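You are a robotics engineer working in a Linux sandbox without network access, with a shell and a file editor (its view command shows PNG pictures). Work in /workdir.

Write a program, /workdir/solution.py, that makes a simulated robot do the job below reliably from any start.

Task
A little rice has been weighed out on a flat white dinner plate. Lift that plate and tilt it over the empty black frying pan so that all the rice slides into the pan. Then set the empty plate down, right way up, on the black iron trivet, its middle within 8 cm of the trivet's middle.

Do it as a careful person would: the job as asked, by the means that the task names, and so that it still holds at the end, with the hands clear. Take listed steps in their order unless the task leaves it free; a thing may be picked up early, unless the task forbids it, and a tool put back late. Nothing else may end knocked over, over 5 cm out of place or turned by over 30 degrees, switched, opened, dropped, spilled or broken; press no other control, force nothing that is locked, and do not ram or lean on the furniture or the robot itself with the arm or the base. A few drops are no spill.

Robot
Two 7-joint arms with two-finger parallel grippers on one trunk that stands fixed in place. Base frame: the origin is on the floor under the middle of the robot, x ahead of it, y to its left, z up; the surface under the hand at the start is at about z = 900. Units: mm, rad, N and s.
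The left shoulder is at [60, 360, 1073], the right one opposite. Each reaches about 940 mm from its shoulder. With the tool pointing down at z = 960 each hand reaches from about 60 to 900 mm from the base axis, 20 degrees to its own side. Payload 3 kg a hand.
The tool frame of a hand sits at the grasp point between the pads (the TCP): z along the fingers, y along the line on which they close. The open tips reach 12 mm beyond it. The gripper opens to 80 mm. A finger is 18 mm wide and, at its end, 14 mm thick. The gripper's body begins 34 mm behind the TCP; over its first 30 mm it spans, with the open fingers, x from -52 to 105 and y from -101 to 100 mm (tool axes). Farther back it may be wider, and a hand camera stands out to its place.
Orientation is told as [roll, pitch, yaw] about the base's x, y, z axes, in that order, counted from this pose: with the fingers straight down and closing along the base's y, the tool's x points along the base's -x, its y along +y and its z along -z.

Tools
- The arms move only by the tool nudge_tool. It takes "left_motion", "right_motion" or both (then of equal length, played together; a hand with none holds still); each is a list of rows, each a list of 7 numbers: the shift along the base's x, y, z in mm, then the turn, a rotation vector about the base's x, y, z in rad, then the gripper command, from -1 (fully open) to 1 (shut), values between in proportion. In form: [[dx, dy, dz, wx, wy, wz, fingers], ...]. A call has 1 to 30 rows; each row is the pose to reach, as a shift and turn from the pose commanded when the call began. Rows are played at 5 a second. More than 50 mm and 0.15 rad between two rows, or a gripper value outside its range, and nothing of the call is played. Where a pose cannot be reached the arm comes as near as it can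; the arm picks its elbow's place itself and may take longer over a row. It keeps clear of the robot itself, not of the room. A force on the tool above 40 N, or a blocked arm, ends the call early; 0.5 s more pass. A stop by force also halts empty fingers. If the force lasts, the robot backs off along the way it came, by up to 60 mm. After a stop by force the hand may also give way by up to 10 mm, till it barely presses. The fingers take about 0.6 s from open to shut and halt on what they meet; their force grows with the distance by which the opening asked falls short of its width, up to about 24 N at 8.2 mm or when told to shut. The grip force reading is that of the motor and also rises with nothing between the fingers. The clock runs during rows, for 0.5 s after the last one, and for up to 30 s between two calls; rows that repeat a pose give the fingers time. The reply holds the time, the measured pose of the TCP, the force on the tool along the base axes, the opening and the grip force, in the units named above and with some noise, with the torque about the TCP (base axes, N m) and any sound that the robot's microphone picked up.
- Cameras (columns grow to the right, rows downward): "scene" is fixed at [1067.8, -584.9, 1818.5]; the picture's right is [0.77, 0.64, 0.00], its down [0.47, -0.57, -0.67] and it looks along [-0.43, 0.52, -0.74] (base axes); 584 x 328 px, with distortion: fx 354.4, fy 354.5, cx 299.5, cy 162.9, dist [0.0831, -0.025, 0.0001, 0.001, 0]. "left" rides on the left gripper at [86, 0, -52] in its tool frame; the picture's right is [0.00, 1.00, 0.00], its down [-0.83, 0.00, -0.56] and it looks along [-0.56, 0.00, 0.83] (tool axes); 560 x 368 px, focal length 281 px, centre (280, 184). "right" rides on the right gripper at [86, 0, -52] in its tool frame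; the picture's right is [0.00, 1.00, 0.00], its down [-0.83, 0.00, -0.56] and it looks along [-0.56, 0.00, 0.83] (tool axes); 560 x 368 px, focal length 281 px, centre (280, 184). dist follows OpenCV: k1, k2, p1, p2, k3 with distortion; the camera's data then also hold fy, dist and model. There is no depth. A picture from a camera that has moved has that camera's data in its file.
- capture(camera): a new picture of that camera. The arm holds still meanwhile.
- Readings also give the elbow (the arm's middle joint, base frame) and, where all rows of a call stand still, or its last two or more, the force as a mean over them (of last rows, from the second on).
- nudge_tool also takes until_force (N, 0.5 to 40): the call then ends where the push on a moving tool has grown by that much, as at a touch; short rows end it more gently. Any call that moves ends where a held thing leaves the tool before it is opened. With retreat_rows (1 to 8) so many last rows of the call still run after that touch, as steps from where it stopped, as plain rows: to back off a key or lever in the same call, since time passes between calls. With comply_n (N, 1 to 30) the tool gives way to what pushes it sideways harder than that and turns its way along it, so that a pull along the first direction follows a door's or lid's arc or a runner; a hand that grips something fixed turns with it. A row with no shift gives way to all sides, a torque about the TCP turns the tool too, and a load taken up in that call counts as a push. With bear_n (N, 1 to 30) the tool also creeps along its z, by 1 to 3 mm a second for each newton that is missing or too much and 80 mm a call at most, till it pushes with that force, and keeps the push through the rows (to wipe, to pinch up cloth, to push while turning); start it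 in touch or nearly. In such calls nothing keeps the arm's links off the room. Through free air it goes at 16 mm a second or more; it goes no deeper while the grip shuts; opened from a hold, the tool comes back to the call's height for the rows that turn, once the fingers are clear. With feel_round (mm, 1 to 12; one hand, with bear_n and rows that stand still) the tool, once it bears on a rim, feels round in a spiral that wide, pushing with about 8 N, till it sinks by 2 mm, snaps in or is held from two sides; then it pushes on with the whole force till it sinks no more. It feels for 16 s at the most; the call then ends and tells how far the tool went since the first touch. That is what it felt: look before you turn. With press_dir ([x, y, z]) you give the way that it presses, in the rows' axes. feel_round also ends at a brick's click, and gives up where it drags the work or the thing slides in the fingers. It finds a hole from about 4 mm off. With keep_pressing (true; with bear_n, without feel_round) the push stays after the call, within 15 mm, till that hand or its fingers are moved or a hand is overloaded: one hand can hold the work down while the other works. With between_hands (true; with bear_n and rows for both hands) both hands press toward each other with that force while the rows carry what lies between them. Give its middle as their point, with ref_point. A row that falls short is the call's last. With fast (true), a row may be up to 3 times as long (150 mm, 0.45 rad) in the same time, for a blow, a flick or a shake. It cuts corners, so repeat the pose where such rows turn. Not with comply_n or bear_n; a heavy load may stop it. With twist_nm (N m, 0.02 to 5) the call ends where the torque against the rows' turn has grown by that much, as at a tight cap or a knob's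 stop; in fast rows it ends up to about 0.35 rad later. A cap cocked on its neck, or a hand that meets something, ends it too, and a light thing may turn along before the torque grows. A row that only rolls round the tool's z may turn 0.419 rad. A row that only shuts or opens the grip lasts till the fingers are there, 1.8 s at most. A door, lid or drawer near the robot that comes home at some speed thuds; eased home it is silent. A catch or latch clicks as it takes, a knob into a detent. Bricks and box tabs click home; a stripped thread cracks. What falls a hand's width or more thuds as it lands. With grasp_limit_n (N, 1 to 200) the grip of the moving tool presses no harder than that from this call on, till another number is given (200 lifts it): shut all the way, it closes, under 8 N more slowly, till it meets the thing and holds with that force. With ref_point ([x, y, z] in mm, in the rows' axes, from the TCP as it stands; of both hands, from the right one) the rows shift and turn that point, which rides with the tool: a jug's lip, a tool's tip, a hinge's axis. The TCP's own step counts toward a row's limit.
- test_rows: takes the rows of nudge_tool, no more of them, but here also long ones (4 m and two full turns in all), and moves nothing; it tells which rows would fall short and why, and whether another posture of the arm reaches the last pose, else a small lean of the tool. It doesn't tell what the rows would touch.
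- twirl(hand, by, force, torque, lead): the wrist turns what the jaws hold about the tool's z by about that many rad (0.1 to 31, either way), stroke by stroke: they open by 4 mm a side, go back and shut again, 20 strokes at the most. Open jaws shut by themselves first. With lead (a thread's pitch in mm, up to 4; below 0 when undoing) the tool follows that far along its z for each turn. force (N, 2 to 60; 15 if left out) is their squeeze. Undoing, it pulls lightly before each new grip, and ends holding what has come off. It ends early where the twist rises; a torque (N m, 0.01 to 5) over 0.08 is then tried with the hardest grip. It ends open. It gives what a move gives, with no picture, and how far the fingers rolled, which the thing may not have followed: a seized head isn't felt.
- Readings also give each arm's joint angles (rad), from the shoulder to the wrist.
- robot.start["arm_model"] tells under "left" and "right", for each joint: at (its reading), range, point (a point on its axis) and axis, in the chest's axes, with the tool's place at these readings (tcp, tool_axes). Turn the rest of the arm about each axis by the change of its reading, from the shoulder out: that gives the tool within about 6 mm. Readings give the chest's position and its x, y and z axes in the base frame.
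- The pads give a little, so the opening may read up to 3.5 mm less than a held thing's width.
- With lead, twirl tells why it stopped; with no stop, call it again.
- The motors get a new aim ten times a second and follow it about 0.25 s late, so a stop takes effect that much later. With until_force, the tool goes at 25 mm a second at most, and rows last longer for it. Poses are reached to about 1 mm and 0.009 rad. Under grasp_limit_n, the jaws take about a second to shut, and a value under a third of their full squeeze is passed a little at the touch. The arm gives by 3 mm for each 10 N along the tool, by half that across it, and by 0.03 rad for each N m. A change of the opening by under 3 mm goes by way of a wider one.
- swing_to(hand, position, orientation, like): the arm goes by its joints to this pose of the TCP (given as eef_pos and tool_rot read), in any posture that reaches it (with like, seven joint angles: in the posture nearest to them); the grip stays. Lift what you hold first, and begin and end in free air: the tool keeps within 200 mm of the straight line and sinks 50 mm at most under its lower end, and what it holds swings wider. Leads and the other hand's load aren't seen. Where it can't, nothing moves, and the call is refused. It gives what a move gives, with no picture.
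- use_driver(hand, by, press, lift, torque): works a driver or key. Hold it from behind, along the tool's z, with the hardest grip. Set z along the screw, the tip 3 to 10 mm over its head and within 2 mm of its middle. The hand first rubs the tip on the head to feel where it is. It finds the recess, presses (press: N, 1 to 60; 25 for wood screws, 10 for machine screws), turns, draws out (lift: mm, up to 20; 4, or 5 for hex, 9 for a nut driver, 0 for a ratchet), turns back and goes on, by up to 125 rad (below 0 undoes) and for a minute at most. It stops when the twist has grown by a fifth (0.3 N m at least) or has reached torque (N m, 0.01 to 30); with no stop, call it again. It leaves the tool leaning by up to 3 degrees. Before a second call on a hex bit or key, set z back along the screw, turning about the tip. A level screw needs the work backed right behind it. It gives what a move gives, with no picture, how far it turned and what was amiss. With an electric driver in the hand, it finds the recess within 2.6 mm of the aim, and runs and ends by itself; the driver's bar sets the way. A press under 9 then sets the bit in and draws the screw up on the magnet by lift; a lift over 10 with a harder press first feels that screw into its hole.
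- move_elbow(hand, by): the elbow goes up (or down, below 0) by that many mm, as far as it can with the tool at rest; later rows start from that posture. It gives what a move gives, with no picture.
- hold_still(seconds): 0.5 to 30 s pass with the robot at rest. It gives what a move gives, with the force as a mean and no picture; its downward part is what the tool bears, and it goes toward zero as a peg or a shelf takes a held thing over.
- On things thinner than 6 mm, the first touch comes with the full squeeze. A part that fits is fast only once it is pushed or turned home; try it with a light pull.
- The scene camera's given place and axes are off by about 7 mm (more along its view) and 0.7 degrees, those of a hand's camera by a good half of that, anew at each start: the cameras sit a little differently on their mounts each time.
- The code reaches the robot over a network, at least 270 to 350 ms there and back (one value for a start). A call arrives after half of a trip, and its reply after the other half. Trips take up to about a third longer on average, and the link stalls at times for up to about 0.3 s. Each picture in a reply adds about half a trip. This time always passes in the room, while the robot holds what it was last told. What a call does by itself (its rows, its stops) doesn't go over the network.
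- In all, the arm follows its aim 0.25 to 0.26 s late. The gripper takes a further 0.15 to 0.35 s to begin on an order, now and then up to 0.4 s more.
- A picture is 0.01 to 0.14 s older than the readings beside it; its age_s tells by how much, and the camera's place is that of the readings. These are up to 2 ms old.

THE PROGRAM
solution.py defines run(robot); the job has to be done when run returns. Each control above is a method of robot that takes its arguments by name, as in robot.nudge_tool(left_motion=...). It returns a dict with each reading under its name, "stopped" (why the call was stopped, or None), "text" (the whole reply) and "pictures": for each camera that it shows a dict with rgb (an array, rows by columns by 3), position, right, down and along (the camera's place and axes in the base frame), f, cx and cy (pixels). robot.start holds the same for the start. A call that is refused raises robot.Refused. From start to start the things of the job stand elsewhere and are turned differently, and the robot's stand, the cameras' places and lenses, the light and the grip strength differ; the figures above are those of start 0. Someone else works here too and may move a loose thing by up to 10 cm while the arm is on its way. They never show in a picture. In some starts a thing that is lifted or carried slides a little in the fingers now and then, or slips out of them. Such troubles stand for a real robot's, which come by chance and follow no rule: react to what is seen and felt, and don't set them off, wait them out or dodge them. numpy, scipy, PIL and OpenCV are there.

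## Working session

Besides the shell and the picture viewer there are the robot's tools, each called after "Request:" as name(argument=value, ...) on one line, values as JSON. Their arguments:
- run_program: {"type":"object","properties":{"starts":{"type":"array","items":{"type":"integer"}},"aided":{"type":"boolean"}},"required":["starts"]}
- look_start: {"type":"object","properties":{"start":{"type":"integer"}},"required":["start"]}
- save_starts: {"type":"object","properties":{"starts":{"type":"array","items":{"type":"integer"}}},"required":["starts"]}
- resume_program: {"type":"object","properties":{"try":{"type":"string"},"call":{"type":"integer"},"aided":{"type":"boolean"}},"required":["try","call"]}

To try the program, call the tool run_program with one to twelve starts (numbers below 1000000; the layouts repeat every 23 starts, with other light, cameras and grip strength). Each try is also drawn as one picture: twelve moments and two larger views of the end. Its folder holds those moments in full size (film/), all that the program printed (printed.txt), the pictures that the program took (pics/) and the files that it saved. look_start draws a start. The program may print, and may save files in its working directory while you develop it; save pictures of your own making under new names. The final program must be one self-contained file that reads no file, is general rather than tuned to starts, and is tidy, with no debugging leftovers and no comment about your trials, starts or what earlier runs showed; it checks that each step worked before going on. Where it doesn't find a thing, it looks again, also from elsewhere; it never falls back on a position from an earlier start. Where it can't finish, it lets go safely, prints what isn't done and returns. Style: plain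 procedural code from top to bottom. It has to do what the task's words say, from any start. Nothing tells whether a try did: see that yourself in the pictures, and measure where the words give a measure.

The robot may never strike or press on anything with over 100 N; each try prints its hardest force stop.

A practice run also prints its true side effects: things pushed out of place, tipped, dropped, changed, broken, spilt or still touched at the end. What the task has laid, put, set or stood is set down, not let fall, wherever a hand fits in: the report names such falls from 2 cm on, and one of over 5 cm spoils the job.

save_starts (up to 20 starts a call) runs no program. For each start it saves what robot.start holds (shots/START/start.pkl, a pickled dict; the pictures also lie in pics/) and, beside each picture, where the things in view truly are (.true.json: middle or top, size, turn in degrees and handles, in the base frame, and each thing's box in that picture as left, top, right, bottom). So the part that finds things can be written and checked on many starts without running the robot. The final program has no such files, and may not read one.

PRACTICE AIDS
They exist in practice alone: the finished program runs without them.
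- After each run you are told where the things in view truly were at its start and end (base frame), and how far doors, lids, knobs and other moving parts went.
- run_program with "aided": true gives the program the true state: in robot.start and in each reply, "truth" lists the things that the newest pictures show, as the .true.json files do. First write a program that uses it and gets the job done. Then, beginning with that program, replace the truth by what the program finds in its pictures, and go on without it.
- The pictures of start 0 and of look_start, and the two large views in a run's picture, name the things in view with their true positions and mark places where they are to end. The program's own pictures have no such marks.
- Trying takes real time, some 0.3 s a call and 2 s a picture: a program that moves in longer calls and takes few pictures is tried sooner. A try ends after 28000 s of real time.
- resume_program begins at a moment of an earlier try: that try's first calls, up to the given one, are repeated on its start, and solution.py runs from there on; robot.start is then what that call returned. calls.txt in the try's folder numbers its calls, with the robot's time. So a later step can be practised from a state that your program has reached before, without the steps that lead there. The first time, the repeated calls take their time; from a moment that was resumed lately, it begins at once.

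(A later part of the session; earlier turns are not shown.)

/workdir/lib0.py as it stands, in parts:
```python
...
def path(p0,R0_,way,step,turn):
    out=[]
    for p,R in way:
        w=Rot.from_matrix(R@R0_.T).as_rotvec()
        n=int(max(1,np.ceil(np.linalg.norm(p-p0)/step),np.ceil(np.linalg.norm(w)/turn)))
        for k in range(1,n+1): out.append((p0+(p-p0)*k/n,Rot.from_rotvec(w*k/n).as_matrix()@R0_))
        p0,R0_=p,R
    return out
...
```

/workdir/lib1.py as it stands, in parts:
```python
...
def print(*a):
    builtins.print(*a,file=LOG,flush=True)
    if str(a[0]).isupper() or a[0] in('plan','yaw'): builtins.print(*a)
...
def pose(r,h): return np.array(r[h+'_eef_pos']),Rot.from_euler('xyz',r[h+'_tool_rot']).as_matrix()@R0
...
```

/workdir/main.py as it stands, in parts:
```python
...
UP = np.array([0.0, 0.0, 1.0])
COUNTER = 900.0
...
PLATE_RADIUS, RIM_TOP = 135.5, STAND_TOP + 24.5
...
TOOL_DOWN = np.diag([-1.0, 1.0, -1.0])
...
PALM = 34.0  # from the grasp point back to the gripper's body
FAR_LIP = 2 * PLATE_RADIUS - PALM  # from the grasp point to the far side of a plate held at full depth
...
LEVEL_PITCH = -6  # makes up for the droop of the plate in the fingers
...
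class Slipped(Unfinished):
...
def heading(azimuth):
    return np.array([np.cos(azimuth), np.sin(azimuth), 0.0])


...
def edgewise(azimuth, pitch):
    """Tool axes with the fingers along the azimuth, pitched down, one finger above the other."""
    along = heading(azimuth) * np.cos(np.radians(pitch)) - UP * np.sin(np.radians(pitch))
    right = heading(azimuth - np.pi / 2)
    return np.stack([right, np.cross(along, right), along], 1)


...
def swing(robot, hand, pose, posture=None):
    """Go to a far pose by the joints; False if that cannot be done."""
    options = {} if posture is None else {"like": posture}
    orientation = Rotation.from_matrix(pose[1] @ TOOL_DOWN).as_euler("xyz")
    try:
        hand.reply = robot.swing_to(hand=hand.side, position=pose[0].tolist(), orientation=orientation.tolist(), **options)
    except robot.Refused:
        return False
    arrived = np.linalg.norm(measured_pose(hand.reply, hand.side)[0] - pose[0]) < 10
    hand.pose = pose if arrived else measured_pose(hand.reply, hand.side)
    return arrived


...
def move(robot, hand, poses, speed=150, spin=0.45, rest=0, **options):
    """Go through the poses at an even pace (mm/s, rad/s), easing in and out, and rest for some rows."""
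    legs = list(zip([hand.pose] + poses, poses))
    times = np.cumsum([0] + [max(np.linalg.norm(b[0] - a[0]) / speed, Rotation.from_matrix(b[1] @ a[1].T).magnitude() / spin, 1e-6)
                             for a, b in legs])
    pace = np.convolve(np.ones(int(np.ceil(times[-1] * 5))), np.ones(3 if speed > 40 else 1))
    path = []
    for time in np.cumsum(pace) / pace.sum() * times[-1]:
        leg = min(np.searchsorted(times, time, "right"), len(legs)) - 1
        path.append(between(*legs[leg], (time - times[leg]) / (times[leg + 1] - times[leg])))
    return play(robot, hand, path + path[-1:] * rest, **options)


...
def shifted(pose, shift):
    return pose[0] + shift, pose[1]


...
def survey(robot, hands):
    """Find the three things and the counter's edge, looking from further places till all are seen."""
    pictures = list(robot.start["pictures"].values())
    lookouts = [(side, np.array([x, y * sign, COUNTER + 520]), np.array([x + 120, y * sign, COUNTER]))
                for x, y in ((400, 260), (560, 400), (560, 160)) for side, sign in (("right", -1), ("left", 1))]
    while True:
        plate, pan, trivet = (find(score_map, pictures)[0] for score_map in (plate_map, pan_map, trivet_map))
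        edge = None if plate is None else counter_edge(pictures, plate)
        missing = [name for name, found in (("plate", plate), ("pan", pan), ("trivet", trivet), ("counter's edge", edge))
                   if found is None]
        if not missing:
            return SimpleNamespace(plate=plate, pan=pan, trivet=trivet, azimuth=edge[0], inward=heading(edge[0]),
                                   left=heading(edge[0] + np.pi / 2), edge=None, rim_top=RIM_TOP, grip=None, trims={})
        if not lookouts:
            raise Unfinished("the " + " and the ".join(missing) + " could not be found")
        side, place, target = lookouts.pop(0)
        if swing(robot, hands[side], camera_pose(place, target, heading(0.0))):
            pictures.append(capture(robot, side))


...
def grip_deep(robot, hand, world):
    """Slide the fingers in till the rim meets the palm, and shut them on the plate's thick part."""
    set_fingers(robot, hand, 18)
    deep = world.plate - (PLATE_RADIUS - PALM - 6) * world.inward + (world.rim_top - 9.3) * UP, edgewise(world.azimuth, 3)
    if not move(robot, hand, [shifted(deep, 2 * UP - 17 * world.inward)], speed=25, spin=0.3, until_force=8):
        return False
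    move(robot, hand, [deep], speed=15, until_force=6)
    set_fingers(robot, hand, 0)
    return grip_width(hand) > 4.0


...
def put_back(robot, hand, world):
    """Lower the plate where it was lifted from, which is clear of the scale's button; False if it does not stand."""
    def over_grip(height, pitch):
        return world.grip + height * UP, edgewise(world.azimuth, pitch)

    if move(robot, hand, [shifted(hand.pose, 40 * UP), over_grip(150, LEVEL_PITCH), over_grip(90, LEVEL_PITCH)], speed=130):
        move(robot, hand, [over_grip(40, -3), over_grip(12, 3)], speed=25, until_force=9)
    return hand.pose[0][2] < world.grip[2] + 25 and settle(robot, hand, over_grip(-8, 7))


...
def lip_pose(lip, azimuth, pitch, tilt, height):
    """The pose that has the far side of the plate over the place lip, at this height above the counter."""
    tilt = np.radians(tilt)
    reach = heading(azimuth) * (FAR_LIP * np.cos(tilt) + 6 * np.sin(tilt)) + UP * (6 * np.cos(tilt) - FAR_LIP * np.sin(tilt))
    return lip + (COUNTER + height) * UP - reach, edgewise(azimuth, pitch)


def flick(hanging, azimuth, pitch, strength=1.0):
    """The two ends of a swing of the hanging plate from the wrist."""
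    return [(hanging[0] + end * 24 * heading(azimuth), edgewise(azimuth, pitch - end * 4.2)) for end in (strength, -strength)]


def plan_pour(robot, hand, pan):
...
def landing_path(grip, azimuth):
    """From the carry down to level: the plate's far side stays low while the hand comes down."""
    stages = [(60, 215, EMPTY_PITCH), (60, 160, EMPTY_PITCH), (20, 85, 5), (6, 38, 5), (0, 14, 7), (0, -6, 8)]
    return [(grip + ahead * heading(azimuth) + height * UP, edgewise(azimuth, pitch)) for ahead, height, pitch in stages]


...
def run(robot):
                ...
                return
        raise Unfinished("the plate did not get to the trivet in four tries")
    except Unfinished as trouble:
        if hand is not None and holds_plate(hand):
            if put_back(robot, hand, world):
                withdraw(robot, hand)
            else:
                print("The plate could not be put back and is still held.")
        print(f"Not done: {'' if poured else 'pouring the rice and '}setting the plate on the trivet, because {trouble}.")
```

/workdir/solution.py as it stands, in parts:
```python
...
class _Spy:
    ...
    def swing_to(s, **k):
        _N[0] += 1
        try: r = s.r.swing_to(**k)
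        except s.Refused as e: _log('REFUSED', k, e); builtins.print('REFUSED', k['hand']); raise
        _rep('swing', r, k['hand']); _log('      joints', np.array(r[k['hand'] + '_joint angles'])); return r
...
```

```bash
cd /workdir && python3 - <<'E'
s=open('main.py').read()
def rep(a,b):
    global s
    assert s.count(a)==1,a
    s=s.replace(a,b)
rep('''    options = {} if posture is None else {"like": posture}
    orientation = Rotation.from_matrix(pose[1] @ TOOL_DOWN).as_euler("xyz")
    try:
        hand.reply = robot.swing_to(hand=hand.side, position=pose[0].tolist(), orientation=orientation.tolist(), **options)
''','''    options = {} if posture is None else {"like": posture}
    orientation = Rotation.from_matrix(pose[1] @ TOOL_DOWN).as_euler("xyz").tolist()
    try:
        hand.reply = robot.swing_to(hand=hand.side, position=pose[0].tolist(), orientation=orientation, **options)
''')
rep('''    times = np.cumsum([0] + [max(np.linalg.norm(b[0] - a[0]) / speed, Rotation.from_matrix(b[1] @ a[1].T).magnitude() / spin, 1e-6)
                             for a, b in legs])
''','''    durations = [max(np.linalg.norm(b[0] - a[0]) / speed, Rotation.from_matrix(b[1] @ a[1].T).magnitude() / spin, 1e-6)
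                 for a, b in legs]
    times = np.cumsum([0] + durations)
''')
rep('''        missing = [name for name, found in (("plate", plate), ("pan", pan), ("trivet", trivet), ("counter's edge", edge))
                   if found is None]
''','''        finds = {"plate": plate, "pan": pan, "trivet": trivet, "counter's edge": edge}
        missing = [name for name in finds if finds[name] is None]
''')
rep('''    deep = world.plate - (PLATE_RADIUS - PALM - 6) * world.inward + (world.rim_top - 9.3) * UP, edgewise(world.azimuth, 3)
''','''    place = world.plate - (PLATE_RADIUS - PALM - 6) * world.inward + (world.rim_top - 9.3) * UP
    deep = place, edgewise(world.azimuth, 3)
''')
rep('''    if move(robot, hand, [shifted(hand.pose, 40 * UP), over_grip(150, LEVEL_PITCH), over_grip(90, LEVEL_PITCH)], speed=130):
''','''    way_back = [shifted(hand.pose, 40 * UP), over_grip(150, LEVEL_PITCH), over_grip(90, LEVEL_PITCH)]
    if move(robot, hand, way_back, speed=130):
''')
rep('''    tilt = np.radians(tilt)
    reach = heading(azimuth) * (FAR_LIP * np.cos(tilt) + 6 * np.sin(tilt)) + UP * (6 * np.cos(tilt) - FAR_LIP * np.sin(tilt))
    return lip + (COUNTER + height) * UP - reach, edgewise(azimuth, pitch)
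''','''    to_lip = edgewise(azimuth, tilt) @ [0.0, -6.0, FAR_LIP]
    return lip + (COUNTER + height) * UP - to_lip, edgewise(azimuth, pitch)
''')
rep('''    return [(hanging[0] + end * 24 * heading(azimuth), edgewise(azimuth, pitch - end * 4.2)) for end in (strength, -strength)]
''','''    return [(hanging[0] + end * 24 * heading(azimuth), edgewise(azimuth, pitch - end * 4.2))
            for end in (strength, -strength)]
''')
rep('''    return [(grip + ahead * heading(azimuth) + height * UP, edgewise(azimuth, pitch)) for ahead, height, pitch in stages]
''','''    return [(grip + ahead * heading(azimuth) + up * UP, edgewise(azimuth, pitch)) for ahead, up, pitch in stages]
''')
rep('''        print(f"Not done: {'' if poured else 'pouring the rice and '}setting the plate on the trivet, because {trouble}.")
''','''        undone = ("" if poured else "pouring the rice and ") + "setting the plate on the trivet"
        print(f"Not done: {undone}, because {trouble}.")
''')
open('main.py','w').write(s)
E
python3 - <<'E'
import sys; sys.path.insert(0,'/workdir')
import main, main_021 as o, numpy as np
print(max(np.abs(main.lip_pose(np.array([400.,-200,0]),az,p,t,40)[0]-o.lip_pose(np.array([400.,-200,0]),az,p,t,40)[0]).max() for az in(-1,-2,.3) for p,t in((-6,10),(45,49),(104,95))))
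E
awk 'length>120' main.py | wc -l; cp main.py solution.py; wc -l solution.py; grep -n -i "truth\|pickle\|open(\|start[0-9]\|trial" solution.py
```

```text
5.684341886080802e-14
0
773 solution.py
```

Request:
run_program(starts=[100,101,102,103,104,105,106,107,108,109,110,111], aided=false)

```text
start 100: the program ran to its end; ended at 140 s after 76 calls; force stops 0; side effects: none; picture: runs/025_start100/film.png
truly, at the start (base frame, mm): dinner plate middle [699.0, 150.0, 930.0], turned -135.0 degrees; frying pan middle [529.0, -230.0, 943.0], turned -32.0 degrees; trivet top [937.0, 421.0, 918.0], turned 91.0 degrees; chilli middle [820.0, -71.0, 939.0], turned 25.0 degrees; kitchen scale middle [686.0, 163.0, 909.0], turned -135.0 degrees
truly, at the end (base frame, mm): dinner plate middle [946.0, 416.0, 930.0], turned -156.0 degrees; frying pan middle [529.0, -230.0, 943.0], turned -32.0 degrees; trivet top [937.0, 421.0, 918.0], turned 91.0 degrees; trivet middle [937.0, 421.0, 909.0], turned 91.0 degrees; kitchen scale middle [686.0, 163.0, 909.0], turned -135.0 degrees
truly, parts that move: kitchen scale tare button slides from 0 (shut) to 2 (open) mm: -0 at the start, -0 to 2 on the way, 2 at the end; left crockery cupboard door turns from 0 (shut) to 108 (open) degrees: 0 at the start, 0 to 0 on the way, 0 at the end
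Taking the plate anew: the plate slipped out of the fingers.
Done.

start 101: the program ran to its end; ended at 98 s after 47 calls; force stops 0; side effects: none; picture: runs/025_start101/film.png
truly, at the start (base frame, mm): dinner plate middle [663.0, 115.0, 930.0], turned -135.0 degrees; frying pan middle [543.0, -246.0, 943.0], turned -45.0 degrees; trivet top [905.0, 362.0, 918.0], turned -15.0 degrees
truly, at the end (base frame, mm): dinner plate middle [900.0, 351.0, 930.0], turned -136.0 degrees; frying pan middle [543.0, -246.0, 943.0], turned -45.0 degrees; trivet top [905.0, 362.0, 918.0], turned -15.0 degrees; trivet middle [905.0, 362.0, 909.0], turned -15.0 degrees; kitchen scale middle [651.0, 127.0, 909.0], turned -135.0 degrees
truly, parts that move: kitchen scale tare button slides from 0 (shut) to 2 (open) mm: -0 at the start, -0 to -0 on the way, -0 at the end; left crockery cupboard door turns from 0 (shut) to 108 (open) degrees: 0 at the start, 0 to 0 on the way, 0 at the end
Done.

start 102: the program ran to its end; ended at 106 s after 54 calls; force stops 0; side effects: none; picture: runs/025_start102/film.png
truly, at the start (base frame, mm): dinner plate middle [734.0, 115.0, 930.0], turned -135.0 degrees; frying pan middle [614.0, -246.0, 943.0], turned -45.0 degrees; trivet top [919.0, 325.0, 918.0], turned -131.0 degrees
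truly, at the end (base frame, mm): dinner plate middle [935.0, 314.0, 930.0], turned -135.0 degrees; frying pan middle [614.0, -246.0, 943.0], turned -45.0 degrees; trivet top [919.0, 325.0, 918.0], turned -131.0 degrees; trivet middle [919.0, 325.0, 909.0], turned -131.0 degrees; kitchen scale middle [721.0, 127.0, 909.0], turned -135.0 degrees
truly, parts that move: kitchen scale tare button slides from 0 (shut) to 2 (open) mm: -0 at the start, -0 to -0 on the way, -0 at the end; left crockery cupboard door turns from 0 (shut) to 108 (open) degrees: 0 at the start, 0 to 0 on the way, 0 at the end
Done.

start 103: the program ran to its end; ended at 162 s after 86 calls; force stops 0; side effects: none; picture: runs/025_start103/film.png
truly, at the start (base frame, mm): dinner plate middle [663.0, 115.0, 930.0], turned -135.0 degrees; frying pan middle [439.0, -207.0, 943.0], turned -66.0 degrees; trivet top [882.0, 317.0, 918.0], turned 2.0 degrees; kitchen scale tare button middle [551.0, 149.0, 919.0], slid to -0.0 (shut 0.0, open 2.0); chilli middle [785.0, -106.0, 939.0], turned 25.0 degrees; kitchen scale middle [651.0, 127.0, 909.0], turned -135.0 degrees
truly, at the end (base frame, mm): dinner plate middle [869.0, 323.0, 930.0], turned -136.0 degrees; frying pan middle [439.0, -207.0, 943.0], turned -66.0 degrees; trivet top [882.0, 317.0, 918.0], turned 2.0 degrees; trivet middle [882.0, 317.0, 909.0], turned 2.0 degrees; kitchen scale middle [651.0, 127.0, 909.0], turned -135.0 degrees; kitchen scale tare button middle [551.0, 149.0, 919.0], slid to -0.0 (shut 0.0, open 2.0)
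truly, parts that move: kitchen scale tare button slides from 0 (shut) to 2 (open) mm: -0 at the start, -0 to -0 on the way, -0 at the end; left crockery cupboard door turns from 0 (shut) to 108 (open) degrees: 0 at the start, 0 to 0 on the way, 0 at the end
Taking the plate anew: the plate slid in the fingers.
Done.

start 104: the program ran to its end; ended at 99 s after 47 calls; force stops 0; side effects: none; picture: runs/025_start104/film.png
truly, at the start (base frame, mm): dinner plate middle [663.0, 44.0, 930.0], turned -135.0 degrees; frying pan middle [394.0, -274.0, 943.0], turned -130.0 degrees; trivet top [878.0, 294.0, 918.0], turned 126.0 degrees; chilli middle [785.0, -177.0, 939.0], turned 25.0 degrees; kitchen scale middle [651.0, 57.0, 909.0], turned -135.0 degrees
truly, at the end (base frame, mm): dinner plate middle [881.0, 283.0, 930.0], turned -136.0 degrees; frying pan middle [394.0, -274.0, 943.0], turned -130.0 degrees; trivet top [878.0, 294.0, 918.0], turned 126.0 degrees; trivet middle [878.0, 294.0, 909.0], turned 126.0 degrees; kitchen scale tare button middle [551.0, 79.0, 919.0], slid to -0.0 (shut 0.0, open 2.0); kitchen scale middle [651.0, 57.0, 909.0], turned -135.0 degrees
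truly, parts that move: kitchen scale tare button slides from 0 (shut) to 2 (open) mm: -0 at the start, -0 to -0 on the way, -0 at the end; left crockery cupboard door turns from 0 (shut) to 108 (open) degrees: 0 at the start, 0 to 0 on the way, 0 at the end
Done.

start 105: the program ran to its end; ended at 104 s after 49 calls; force stops 0; side effects: none; picture: runs/025_start105/film.png
truly, at the start (base frame, mm): dinner plate middle [663.0, 115.0, 930.0], turned -135.0 degrees; frying pan middle [446.0, -290.0, 943.0], turned -62.0 degrees; trivet top [857.0, 311.0, 918.0], turned -19.0 degrees; chilli middle [785.0, -106.0, 939.0], turned 25.0 degrees; kitchen scale middle [651.0, 127.0, 909.0], turned -135.0 degrees; trivet middle [857.0, 311.0, 909.0], turned -19.0 degrees
truly, at the end (base frame, mm): dinner plate middle [859.0, 305.0, 930.0], turned -137.0 degrees; frying pan middle [446.0, -290.0, 943.0], turned -62.0 degrees; trivet top [857.0, 311.0, 918.0], turned -19.0 degrees; trivet middle [857.0, 311.0, 909.0], turned -19.0 degrees; kitchen scale middle [651.0, 127.0, 909.0], turned -135.0 degrees
truly, parts that move: kitchen scale tare button slides from 0 (shut) to 2 (open) mm: -0 at the start, -0 to -0 on the way, -0 at the end; left crockery cupboard door turns from 0 (shut) to 108 (open) degrees: 0 at the start, 0 to 0 on the way, 0 at the end
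Done.

start 106: the program ran to its end; ended at 101 s after 47 calls; force stops 0; side effects: none; picture: runs/025_start106/film.png
truly, at the start (base frame, mm): dinner plate middle [663.0, 115.0, 930.0], turned -135.0 degrees; frying pan middle [502.0, -247.0, 943.0], turned -33.0 degrees; trivet top [897.0, 322.0, 918.0], turned -145.0 degrees
truly, at the end (base frame, mm): dinner plate middle [896.0, 333.0, 930.0], turned -132.0 degrees; frying pan middle [502.0, -247.0, 943.0], turned -33.0 degrees; trivet top [897.0, 322.0, 918.0], turned -145.0 degrees; trivet middle [897.0, 322.0, 909.0], turned -145.0 degrees; kitchen scale middle [651.0, 127.0, 909.0], turned -135.0 degrees
truly, parts that move: kitchen scale tare button slides from 0 (shut) to 2 (open) mm: -0 at the start, -0 to -0 on the way, -0 at the end; left crockery cupboard door turns from 0 (shut) to 108 (open) degrees: 0 at the start, 0 to 0 on the way, 0 at the end
Done.

start 107: the program ran to its end; ended at 100 s after 47 calls; force stops 0; side effects: none; picture: runs/025_start107/film.png
truly, at the start (base frame, mm): dinner plate middle [663.0, 115.0, 930.0], turned -135.0 degrees; frying pan middle [365.0, -182.0, 943.0], turned -127.0 degrees; trivet top [894.0, 328.0, 918.0], turned -19.0 degrees
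truly, at the end (base frame, mm): dinner plate middle [880.0, 348.0, 930.0], turned -135.0 degrees; frying pan middle [365.0, -182.0, 943.0], turned -127.0 degrees; trivet top [894.0, 328.0, 918.0], turned -19.0 degrees; trivet middle [894.0, 328.0, 909.0], turned -19.0 degrees; kitchen scale middle [651.0, 127.0, 909.0], turned -135.0 degrees; kitchen scale tare button middle [551.0, 149.0, 919.0], slid to -0.0 (shut 0.0, open 2.0)
truly, parts that move: kitchen scale tare button slides from 0 (shut) to 2 (open) mm: -0 at the start, -0 to -0 on the way, -0 at the end; left crockery cupboard door turns from 0 (shut) to 108 (open) degrees: 0 at the start, 0 to 0 on the way, 0 at the end
Done.

start 108: the program ran to its end; ended at 96 s after 49 calls; force stops 0; side effects: none; picture: runs/025_start108/film.png
truly, at the start (base frame, mm): dinner plate middle [734.0, 115.0, 930.0], turned -135.0 degrees; frying pan middle [614.0, -246.0, 943.0], turned -45.0 degrees; trivet top [973.0, 331.0, 918.0], turned 55.0 degrees; chilli middle [856.0, -106.0, 939.0], turned 25.0 degrees
truly, at the end (base frame, mm): dinner plate middle [954.0, 345.0, 930.0], turned -136.0 degrees; frying pan middle [614.0, -246.0, 943.0], turned -45.0 degrees; trivet top [973.0, 331.0, 918.0], turned 55.0 degrees; trivet middle [973.0, 331.0, 909.0], turned 55.0 degrees; kitchen scale middle [721.0, 127.0, 909.0], turned -135.0 degrees
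truly, parts that move: kitchen scale tare button slides from 0 (shut) to 2 (open) mm: -0 at the start, -0 to -0 on the way, -0 at the end; left crockery cupboard door turns from 0 (shut) to 108 (open) degrees: 0 at the start, 0 to 0 on the way, 0 at the end
Done.

start 109: the program ran to its end; ended at 117 s after 59 calls; force stops 0; side effects: none; picture: runs/025_start109/film.png
truly, at the start (base frame, mm): dinner plate middle [699.0, 79.0, 930.0], turned -135.0 degrees; frying pan middle [578.0, -281.0, 943.0], turned -45.0 degrees; trivet top [924.0, 275.0, 918.0], turned -30.0 degrees; kitchen scale middle [686.0, 92.0, 909.0], turned -135.0 degrees; trivet middle [924.0, 275.0, 909.0], turned -30.0 degrees
truly, at the end (base frame, mm): dinner plate middle [894.0, 282.0, 930.0], turned -135.0 degrees; frying pan middle [578.0, -281.0, 943.0], turned -45.0 degrees; trivet top [924.0, 275.0, 918.0], turned -30.0 degrees; trivet middle [924.0, 275.0, 909.0], turned -30.0 degrees; kitchen scale middle [686.0, 92.0, 909.0], turned -135.0 degrees
truly, parts that move: kitchen scale tare button slides from 0 (shut) to 2 (open) mm: -0 at the start, -0 to -0 on the way, -0 at the end; left crockery cupboard door turns from 0 (shut) to 108 (open) degrees: 0 at the start, 0 to 0 on the way, 0 at the end
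Done.

start 110: the program ran to its end; ended at 135 s after 71 calls; force stops 0; side effects: none; picture: runs/025_start110/film.png
truly, at the start (base frame, mm): dinner plate middle [699.0, 79.0, 930.0], turned -135.0 degrees; frying pan middle [404.0, -229.0, 943.0], turned -139.0 degrees; trivet top [910.0, 272.0, 918.0], turned 56.0 degrees; chilli middle [820.0, -141.0, 939.0], turned 25.0 degrees
truly, at the end (base frame, mm): dinner plate middle [903.0, 279.0, 930.0], turned -131.0 degrees; frying pan middle [404.0, -229.0, 943.0], turned -139.0 degrees; trivet top [910.0, 272.0, 918.0], turned 56.0 degrees; trivet middle [910.0, 272.0, 909.0], turned 56.0 degrees; kitchen scale middle [687.0, 92.0, 909.0], turned -135.0 degrees; kitchen scale tare button middle [587.0, 114.0, 919.0], slid to -0.0 (shut 0.0, open 2.0)
truly, parts that move: kitchen scale tare button slides from 0 (shut) to 2 (open) mm: -0 at the start, -0 to -0 on the way, -0 at the end; left crockery cupboard door turns from 0 (shut) to 108 (open) degrees: 0 at the start, 0 to 0 on the way, 0 at the end
Done.

start 111: the program ran to its end; ended at 100 s after 47 calls; force stops 0; side effects: none; picture: runs/025_start111/film.png
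truly, at the start (base frame, mm): dinner plate middle [663.0, 115.0, 930.0], turned -135.0 degrees; frying pan middle [543.0, -246.0, 943.0], turned -45.0 degrees; trivet top [858.0, 366.0, 918.0], turned 97.0 degrees
truly, at the end (base frame, mm): dinner plate middle [860.0, 367.0, 930.0], turned -136.0 degrees; frying pan middle [543.0, -246.0, 943.0], turned -45.0 degrees; trivet top [858.0, 366.0, 918.0], turned 97.0 degrees; trivet middle [858.0, 366.0, 909.0], turned 97.0 degrees; kitchen scale middle [651.0, 127.0, 909.0], turned -135.0 degrees
truly, parts that move: kitchen scale tare button slides from 0 (shut) to 2 (open) mm: -0 at the start, -0 to -0 on the way, -0 at the end; left crockery cupboard door turns from 0 (shut) to 108 (open) degrees: 0 at the start, 0 to 0 on the way, 0 at the end
Done.
```

View /workdir/runs/025_start100/film.png

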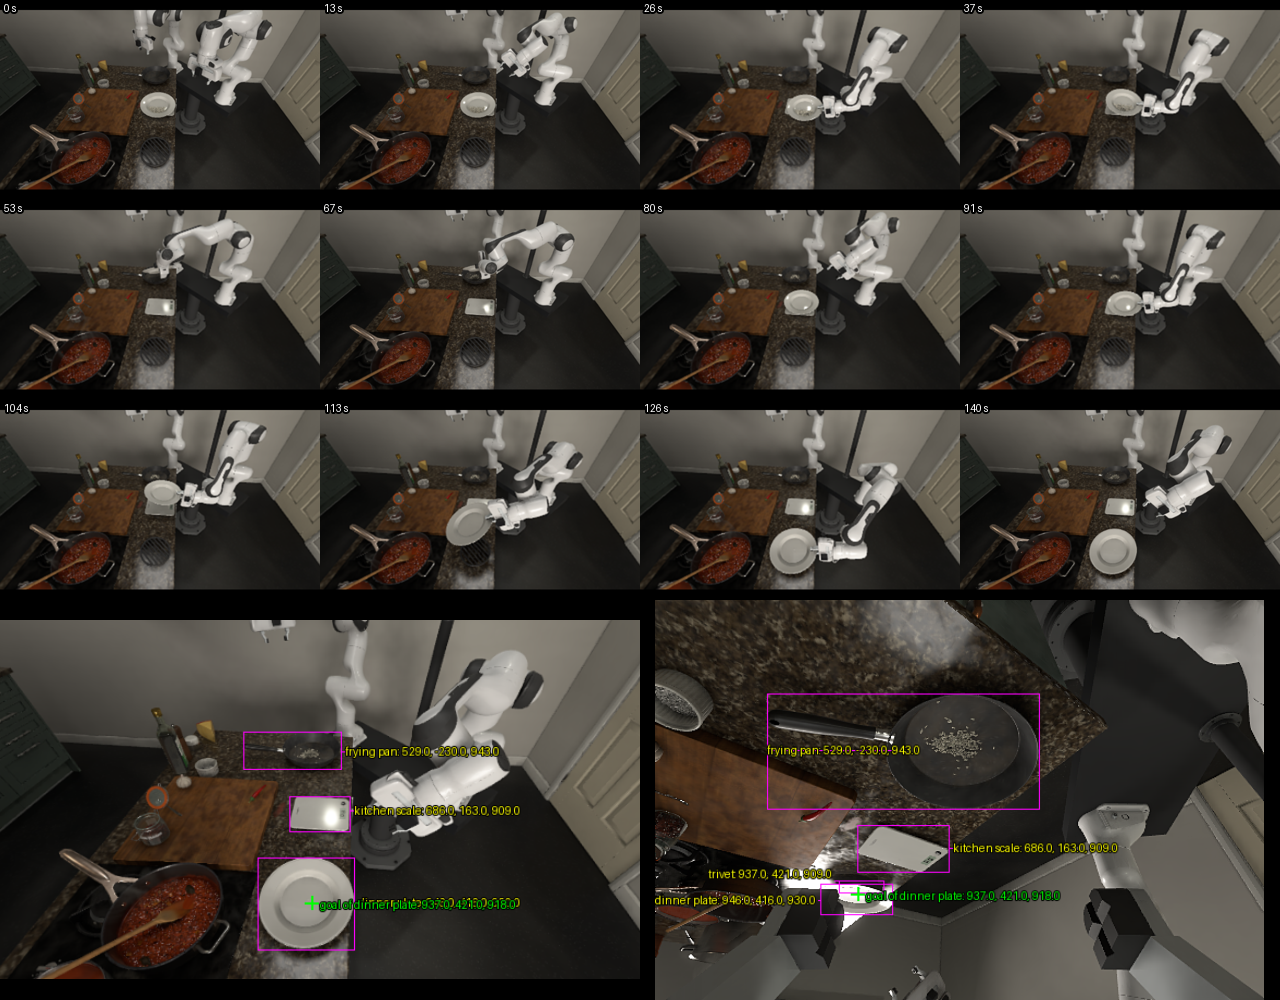

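```bash
cd /workdir && cut -c1-220 runs/025_start100/calls.txt | sed -n '1,60p'; ls runs/025_start100/pics | grep png | tr '\n' ' '
```

```text
1 8.5 s swing_to
2 11.2 s swing_to
3 12.6 s nudge_tool
4 12.9 s capture
5 13.4 s capture
6 13.8 s capture
7 18.6 s nudge_tool
8 18.9 s capture
9 19.4 s capture
10 22.2 s nudge_tool
11 24.0 s nudge_tool
12 26.4 s nudge_tool
13 28.2 s nudge_tool
14 29.6 s nudge_tool
15 31.6 s nudge_tool
16 34.2 s nudge_tool
17 36.8 s nudge_tool
18 39.6 s nudge_tool
19 39.9 s capture
20 40.7 s test_rows
21 43.8 s nudge_tool
22 44.0 s capture
23 47.6 s nudge_tool
24 47.9 s capture
25 53.1 s nudge_tool
26 59.3 s nudge_tool
27 61.7 s nudge_tool
28 66.1 s nudge_tool
29 66.4 s capture
30 67.0 s capture
31 67.5 s capture
32 71.2 s nudge_tool
33 73.0 s nudge_tool
34 75.3 s nudge_tool
35 75.6 s test_rows
36 77.6 s nudge_tool
37 79.8 s nudge_tool
38 80.1 s capture
39 80.6 s capture
40 81.0 s capture
41 84.4 s nudge_tool
42 84.7 s capture
43 85.2 s capture
44 88.0 s nudge_tool
45 89.6 s nudge_tool
46 91.4 s nudge_tool
47 93.2 s nudge_tool
48 94.6 s nudge_tool
49 96.8 s nudge_tool
50 98.7 s nudge_tool
51 101.3 s nudge_tool
52 103.9 s nudge_tool
53 104.2 s capture
54 104.9 s capture
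55 105.3 s capture
56 108.5 s nudge_tool
57 108.8 s test_rows
58 113.2 s nudge_tool
59 113.5 s capture
60 114.0 s capture
000_left.png 000_right.png 000_scene.png 005_right.png 006_scene.png 007_left.png 010_right.png 011_scene.png 024_right.png 028_right.png 030_right.png 038_right.png 039_right.png 040_scene.png 049_right.png 050_scene.png 051_left.png 053_right.png 054_scene.png 067_right.png 068_right.png 069_scene.png 074_left.png 075_right.png 076_scene.png 079_left.png 080_right.png 081_scene.png 093_left.png 
```

```bash
cd /workdir && cat runs/025_start100/pics/038_right.json | head -c 600; echo; python3 - <<'E'
from PIL import Image,ImageDraw
L=[('100','024_right'),('100','030_right'),('100','038_right'),('100','049_right'),('100','051_left'),('100','067_right')]
W=Image.new('RGB',(1680,736))
for k,(s,n) in enumerate(L):
    im=Image.open(f'runs/025_start{s}/pics/{n}.png').convert('RGB'); ImageDraw.Draw(im).text((3,3),s+' '+n,fill='yellow'); W.paste(im,(560*(k%3),368*(k//3)))
W.save('m0.png')
E
for s in 103 109 110; do echo == $s; awk '{printf "%s:%s:%s ", $1,$2,substr($4,1,1)}' runs/025_start$s/calls.txt; echo; ls runs/025_start$s/pics | grep png | sed 's/.png//' | tr '\n' ' '; echo; done
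```

```text
{"position": [390.9, -573.5, 1369.0], "right": [-0.9856, 0.1691, 0.0003], "down": [0.1091, 0.6339, 0.7657], "along": [0.1293, 0.7547, -0.6432], "f": 281.1, "cx": 280.0, "cy": 184.0, "age_s": 0.044}
== 103
1:7.1:s 2:9.8:s 3:11.2:n 4:11.6:c 5:12.0:c 6:12.5:c 7:17.3:n 8:17.6:c 9:18.1:c 10:20.9:n 11:22.8:n 12:25.1:n 13:26.9:n 14:28.2:n 15:30.3:n 16:33.2:n 17:35.9:n 18:39.2:n 19:39.6:c 20:41.6:n 21:43.3:n 22:45.0:n 23:47.2:n 24:47.6:t 25:49.6:n 26:52.8:n 27:53.1:c 28:53.6:c 29:54.1:c 30:57.4:n 31:57.8:c 32:58.4:c 33:61.2:n 34:63.0:n 35:64.9:n 36:66.8:n 37:68.2:n 38:70.2:n 39:72.8:n 40:75.4:n 41:78.0:n 42:78.4:c 43:79.2:t 44:82.3:n 45:82.6:c 46:86.0:n 47:86.3:c 48:91.5:n 49:97.4:n 50:99.8:n 51:104.3:n 52:104.6:c 53:105.3:c 54:105.8:c 55:110.5:n 56:110.8:t 57:114.0:n 58:114.3:c 59:114.8:c 60:115.3:c 61:118.5:n 62:120.9:n 63:124.7:n 64:125.0:t 65:126.8:n 66:127.2:c 67:127.7:c 68:128.2:c 69:131.6:n 70:134.0:n 71:137.8:n 72:138.1:t 73:139.9:n 74:140.2:c 75:140.7:c 76:141.2:c 77:144.6:n 78:148.4:n 79:150.8:n 80:152.2:n 81:154.0:n 82:156.2:n 83:156.5:t 84:158.6:n 85:161.4:n 86:161.8:c 
000_left 000_right 000_scene 005_right 006_scene 007_left 010_right 011_scene 024_right 035_right 036_scene 037_left 039_right 040_scene 053_right 057_right 059_right 067_right 068_right 069_scene 074_left 075_right 076_scene 083_left 084_right 085_scene 092_left 093_right 094_scene 106_left 
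== 109
1:8.6:s 2:11.3:s 3:12.9:n 4:13.3:c 5:13.8:c 6:14.4:c 7:19.5:n 8:19.9:c 9:20.5:c 10:23.4:n 11:25.1:n 12:27.6:n 13:29.5:n 14:30.9:n 15:33.0:n 16:34.7:n 17:37.4:n 18:40.0:n 19:40.4:c 20:41.2:t 21:41.6:t 22:42.0:t 23:44.9:n 24:45.3:c 25:48.5:n 26:49.0:c 27:53.6:n 28:59.2:n 29:61.8:n 30:66.3:n 31:66.6:c 32:67.5:c 33:68.1:c 34:72.4:n 35:72.8:t 36:76.8:n 37:77.2:c 38:77.8:c 39:78.3:c 40:82.4:n 41:85.0:n 42:88.9:n 43:89.3:t 44:91.2:n 45:91.6:c 46:92.2:c 47:92.7:c 48:96.2:n 49:100.1:n 50:102.4:n 51:103.9:n 52:105.5:n 53:106.9:n 54:108.8:n 55:111.1:n 56:111.4:t 57:113.5:n 58:116.4:n 59:116.8:c 
000_left 000_right 000_scene 005_right 006_scene 007_left 010_right 011_scene 024_right 029_right 032_right 040_right 041_right 042_scene 047_left 048_right 049_scene 057_left 058_right 059_scene 074_left 
== 110
1:7.2:s 2:10.3:s 3:11.7:n 4:12.0:c 5:12.5:c 6:13.0:c 7:17.9:n 8:18.2:c 9:18.7:c 10:22.0:n 11:23.8:n 12:25.9:n 13:27.7:n 14:29.2:n 15:30.8:n 16:33.2:n 17:35.8:n 18:38.5:n 19:38.8:c 20:39.6:t 21:42.6:n 22:42.9:c 23:46.4:n 24:46.7:c 25:51.9:n 26:57.7:n 27:60.1:n 28:64.6:n 29:64.9:c 30:65.6:c 31:66.1:c 32:70.4:n 33:70.7:t 34:74.0:n 35:74.3:c 36:74.8:c 37:75.3:c 38:78.5:n 39:80.8:n 40:84.8:n 41:85.1:t 42:86.9:n 43:87.2:c 44:87.7:c 45:88.2:c 46:91.6:n 47:93.9:n 48:97.7:n 49:98.0:t 50:99.8:n 51:100.2:c 52:100.6:c 53:101.1:c 54:104.4:n 55:106.7:n 56:110.5:n 57:110.8:t 58:112.6:n 59:113.0:c 60:113.5:c 61:113.9:c 62:117.4:n 63:121.3:n 64:123.8:n 65:125.3:n 66:126.9:n 67:129.1:n 68:129.4:t 69:131.4:n 70:134.3:n 71:134.6:c 
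000_left 000_right 000_scene 005_right 006_scene 007_left 010_right 011_scene 024_right 028_right 030_right 038_right 039_right 040_scene 045_left 046_right 047_scene 055_left 056_right 057_scene 065_left 066_right 067_scene 075_left 076_right 077_scene 089_left 
```

View /workdir/m0.png

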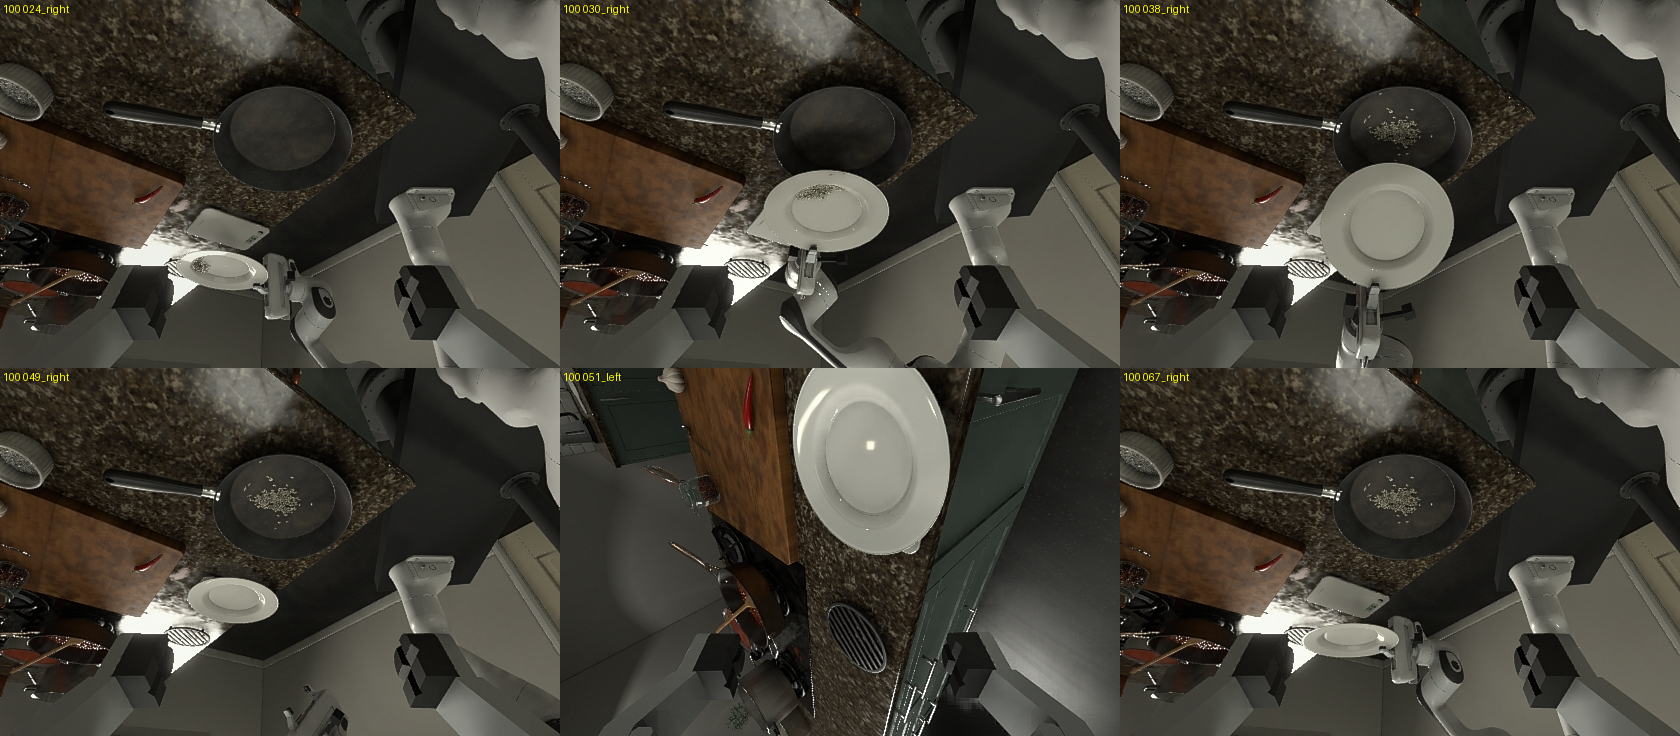

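```bash
cd /workdir && cp main.py main_025.py && cat main.py spy.py > solution.py
```

```text
(no output)
```

Request:
run_program(starts=[100,103,109,110], aided=true)

```text
start 100: the program ran to its end; ended at 97 s after 47 calls; force stops 0; side effects: none; picture: runs/026_start100/film.png
truly, at the start (base frame, mm): dinner plate middle [699.0, 150.0, 930.0], turned -135.0 degrees; frying pan middle [529.0, -230.0, 943.0], turned -32.0 degrees; trivet top [937.0, 421.0, 918.0], turned 91.0 degrees; chilli middle [820.0, -71.0, 939.0], turned 25.0 degrees; kitchen scale middle [686.0, 163.0, 909.0], turned -135.0 degrees
truly, at the end (base frame, mm): dinner plate middle [954.0, 409.0, 930.0], turned -134.0 degrees; frying pan middle [529.0, -230.0, 943.0], turned -32.0 degrees; trivet top [937.0, 421.0, 918.0], turned 91.0 degrees; trivet middle [937.0, 421.0, 909.0], turned 91.0 degrees; kitchen scale middle [686.0, 163.0, 909.0], turned -135.0 degrees
truly, parts that move: kitchen scale tare button slides from 0 (shut) to 2 (open) mm: -0 at the start, -0 to -0 on the way, -0 at the end; left crockery cupboard door turns from 0 (shut) to 108 (open) degrees: 0 at the start, 0 to 0 on the way, 0 at the end
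approach; pour 104; rice False; Done.

start 103: the program ran to its end; ended at 109 s after 55 calls; force stops 0; side effects: none; picture: runs/026_start103/film.png
truly, at the start (base frame, mm): dinner plate middle [663.0, 115.0, 930.0], turned -135.0 degrees; frying pan middle [439.0, -207.0, 943.0], turned -66.0 degrees; trivet top [882.0, 317.0, 918.0], turned 2.0 degrees; kitchen scale tare button middle [551.0, 149.0, 919.0], slid to -0.0 (shut 0.0, open 2.0); chilli middle [785.0, -106.0, 939.0], turned 25.0 degrees; kitchen scale middle [651.0, 127.0, 909.0], turned -135.0 degrees
truly, at the end (base frame, mm): dinner plate middle [872.0, 321.0, 930.0], turned -136.0 degrees; frying pan middle [439.0, -207.0, 943.0], turned -66.0 degrees; trivet top [882.0, 317.0, 918.0], turned 2.0 degrees; trivet middle [882.0, 317.0, 909.0], turned 2.0 degrees; kitchen scale middle [651.0, 127.0, 909.0], turned -135.0 degrees; kitchen scale tare button middle [551.0, 149.0, 919.0], slid to -0.0 (shut 0.0, open 2.0)
truly, parts that move: kitchen scale tare button slides from 0 (shut) to 2 (open) mm: -0 at the start, -0 to -0 on the way, -0 at the end; left crockery cupboard door turns from 0 (shut) to 108 (open) degrees: 0 at the start, 0 to 0 on the way, 0 at the end
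approach; pour 104; rice False; Done.

start 109: the program ran to its end; ended at 116 s after 59 calls; force stops 0; side effects: none; picture: runs/026_start109/film.png
truly, at the start (base frame, mm): dinner plate middle [699.0, 79.0, 930.0], turned -135.0 degrees; frying pan middle [578.0, -281.0, 943.0], turned -45.0 degrees; trivet top [924.0, 275.0, 918.0], turned -30.0 degrees; kitchen scale middle [686.0, 92.0, 909.0], turned -135.0 degrees; trivet middle [924.0, 275.0, 909.0], turned -30.0 degrees
truly, at the end (base frame, mm): dinner plate middle [911.0, 274.0, 930.0], turned -135.0 degrees; frying pan middle [578.0, -281.0, 943.0], turned -45.0 degrees; trivet top [924.0, 275.0, 918.0], turned -31.0 degrees; trivet middle [924.0, 275.0, 909.0], turned -31.0 degrees; kitchen scale middle [686.0, 92.0, 909.0], turned -135.0 degrees
truly, parts that move: kitchen scale tare button slides from 0 (shut) to 2 (open) mm: -0 at the start, -0 to -0 on the way, -0 at the end; left crockery cupboard door turns from 0 (shut) to 108 (open) degrees: 0 at the start, 0 to 0 on the way, 0 at the end
approach; pour 100; rice False; Done.

start 110: the program ran to its end; ended at 140 s after 73 calls; force stops 0; side effects: none; picture: runs/026_start110/film.png
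truly, at the start (base frame, mm): dinner plate middle [699.0, 79.0, 930.0], turned -135.0 degrees; frying pan middle [404.0, -229.0, 943.0], turned -139.0 degrees; trivet top [910.0, 272.0, 918.0], turned 56.0 degrees; chilli middle [820.0, -141.0, 939.0], turned 25.0 degrees
truly, at the end (base frame, mm): dinner plate middle [896.0, 274.0, 930.0], turned -135.0 degrees; frying pan middle [404.0, -229.0, 943.0], turned -139.0 degrees; trivet top [910.0, 272.0, 918.0], turned 56.0 degrees; trivet middle [910.0, 272.0, 909.0], turned 56.0 degrees; kitchen scale middle [686.0, 92.0, 909.0], turned -135.0 degrees; kitchen scale tare button middle [587.0, 114.0, 919.0], slid to -0.0 (shut 0.0, open 2.0)
truly, parts that move: kitchen scale tare button slides from 0 (shut) to 2 (open) mm: -0 at the start, -0 to -0 on the way, -0 at the end; left crockery cupboard door turns from 0 (shut) to 108 (open) degrees: 0 at the start, 0 to 0 on the way, 0 at the end
approach; pour 104; rice False; Done.
```

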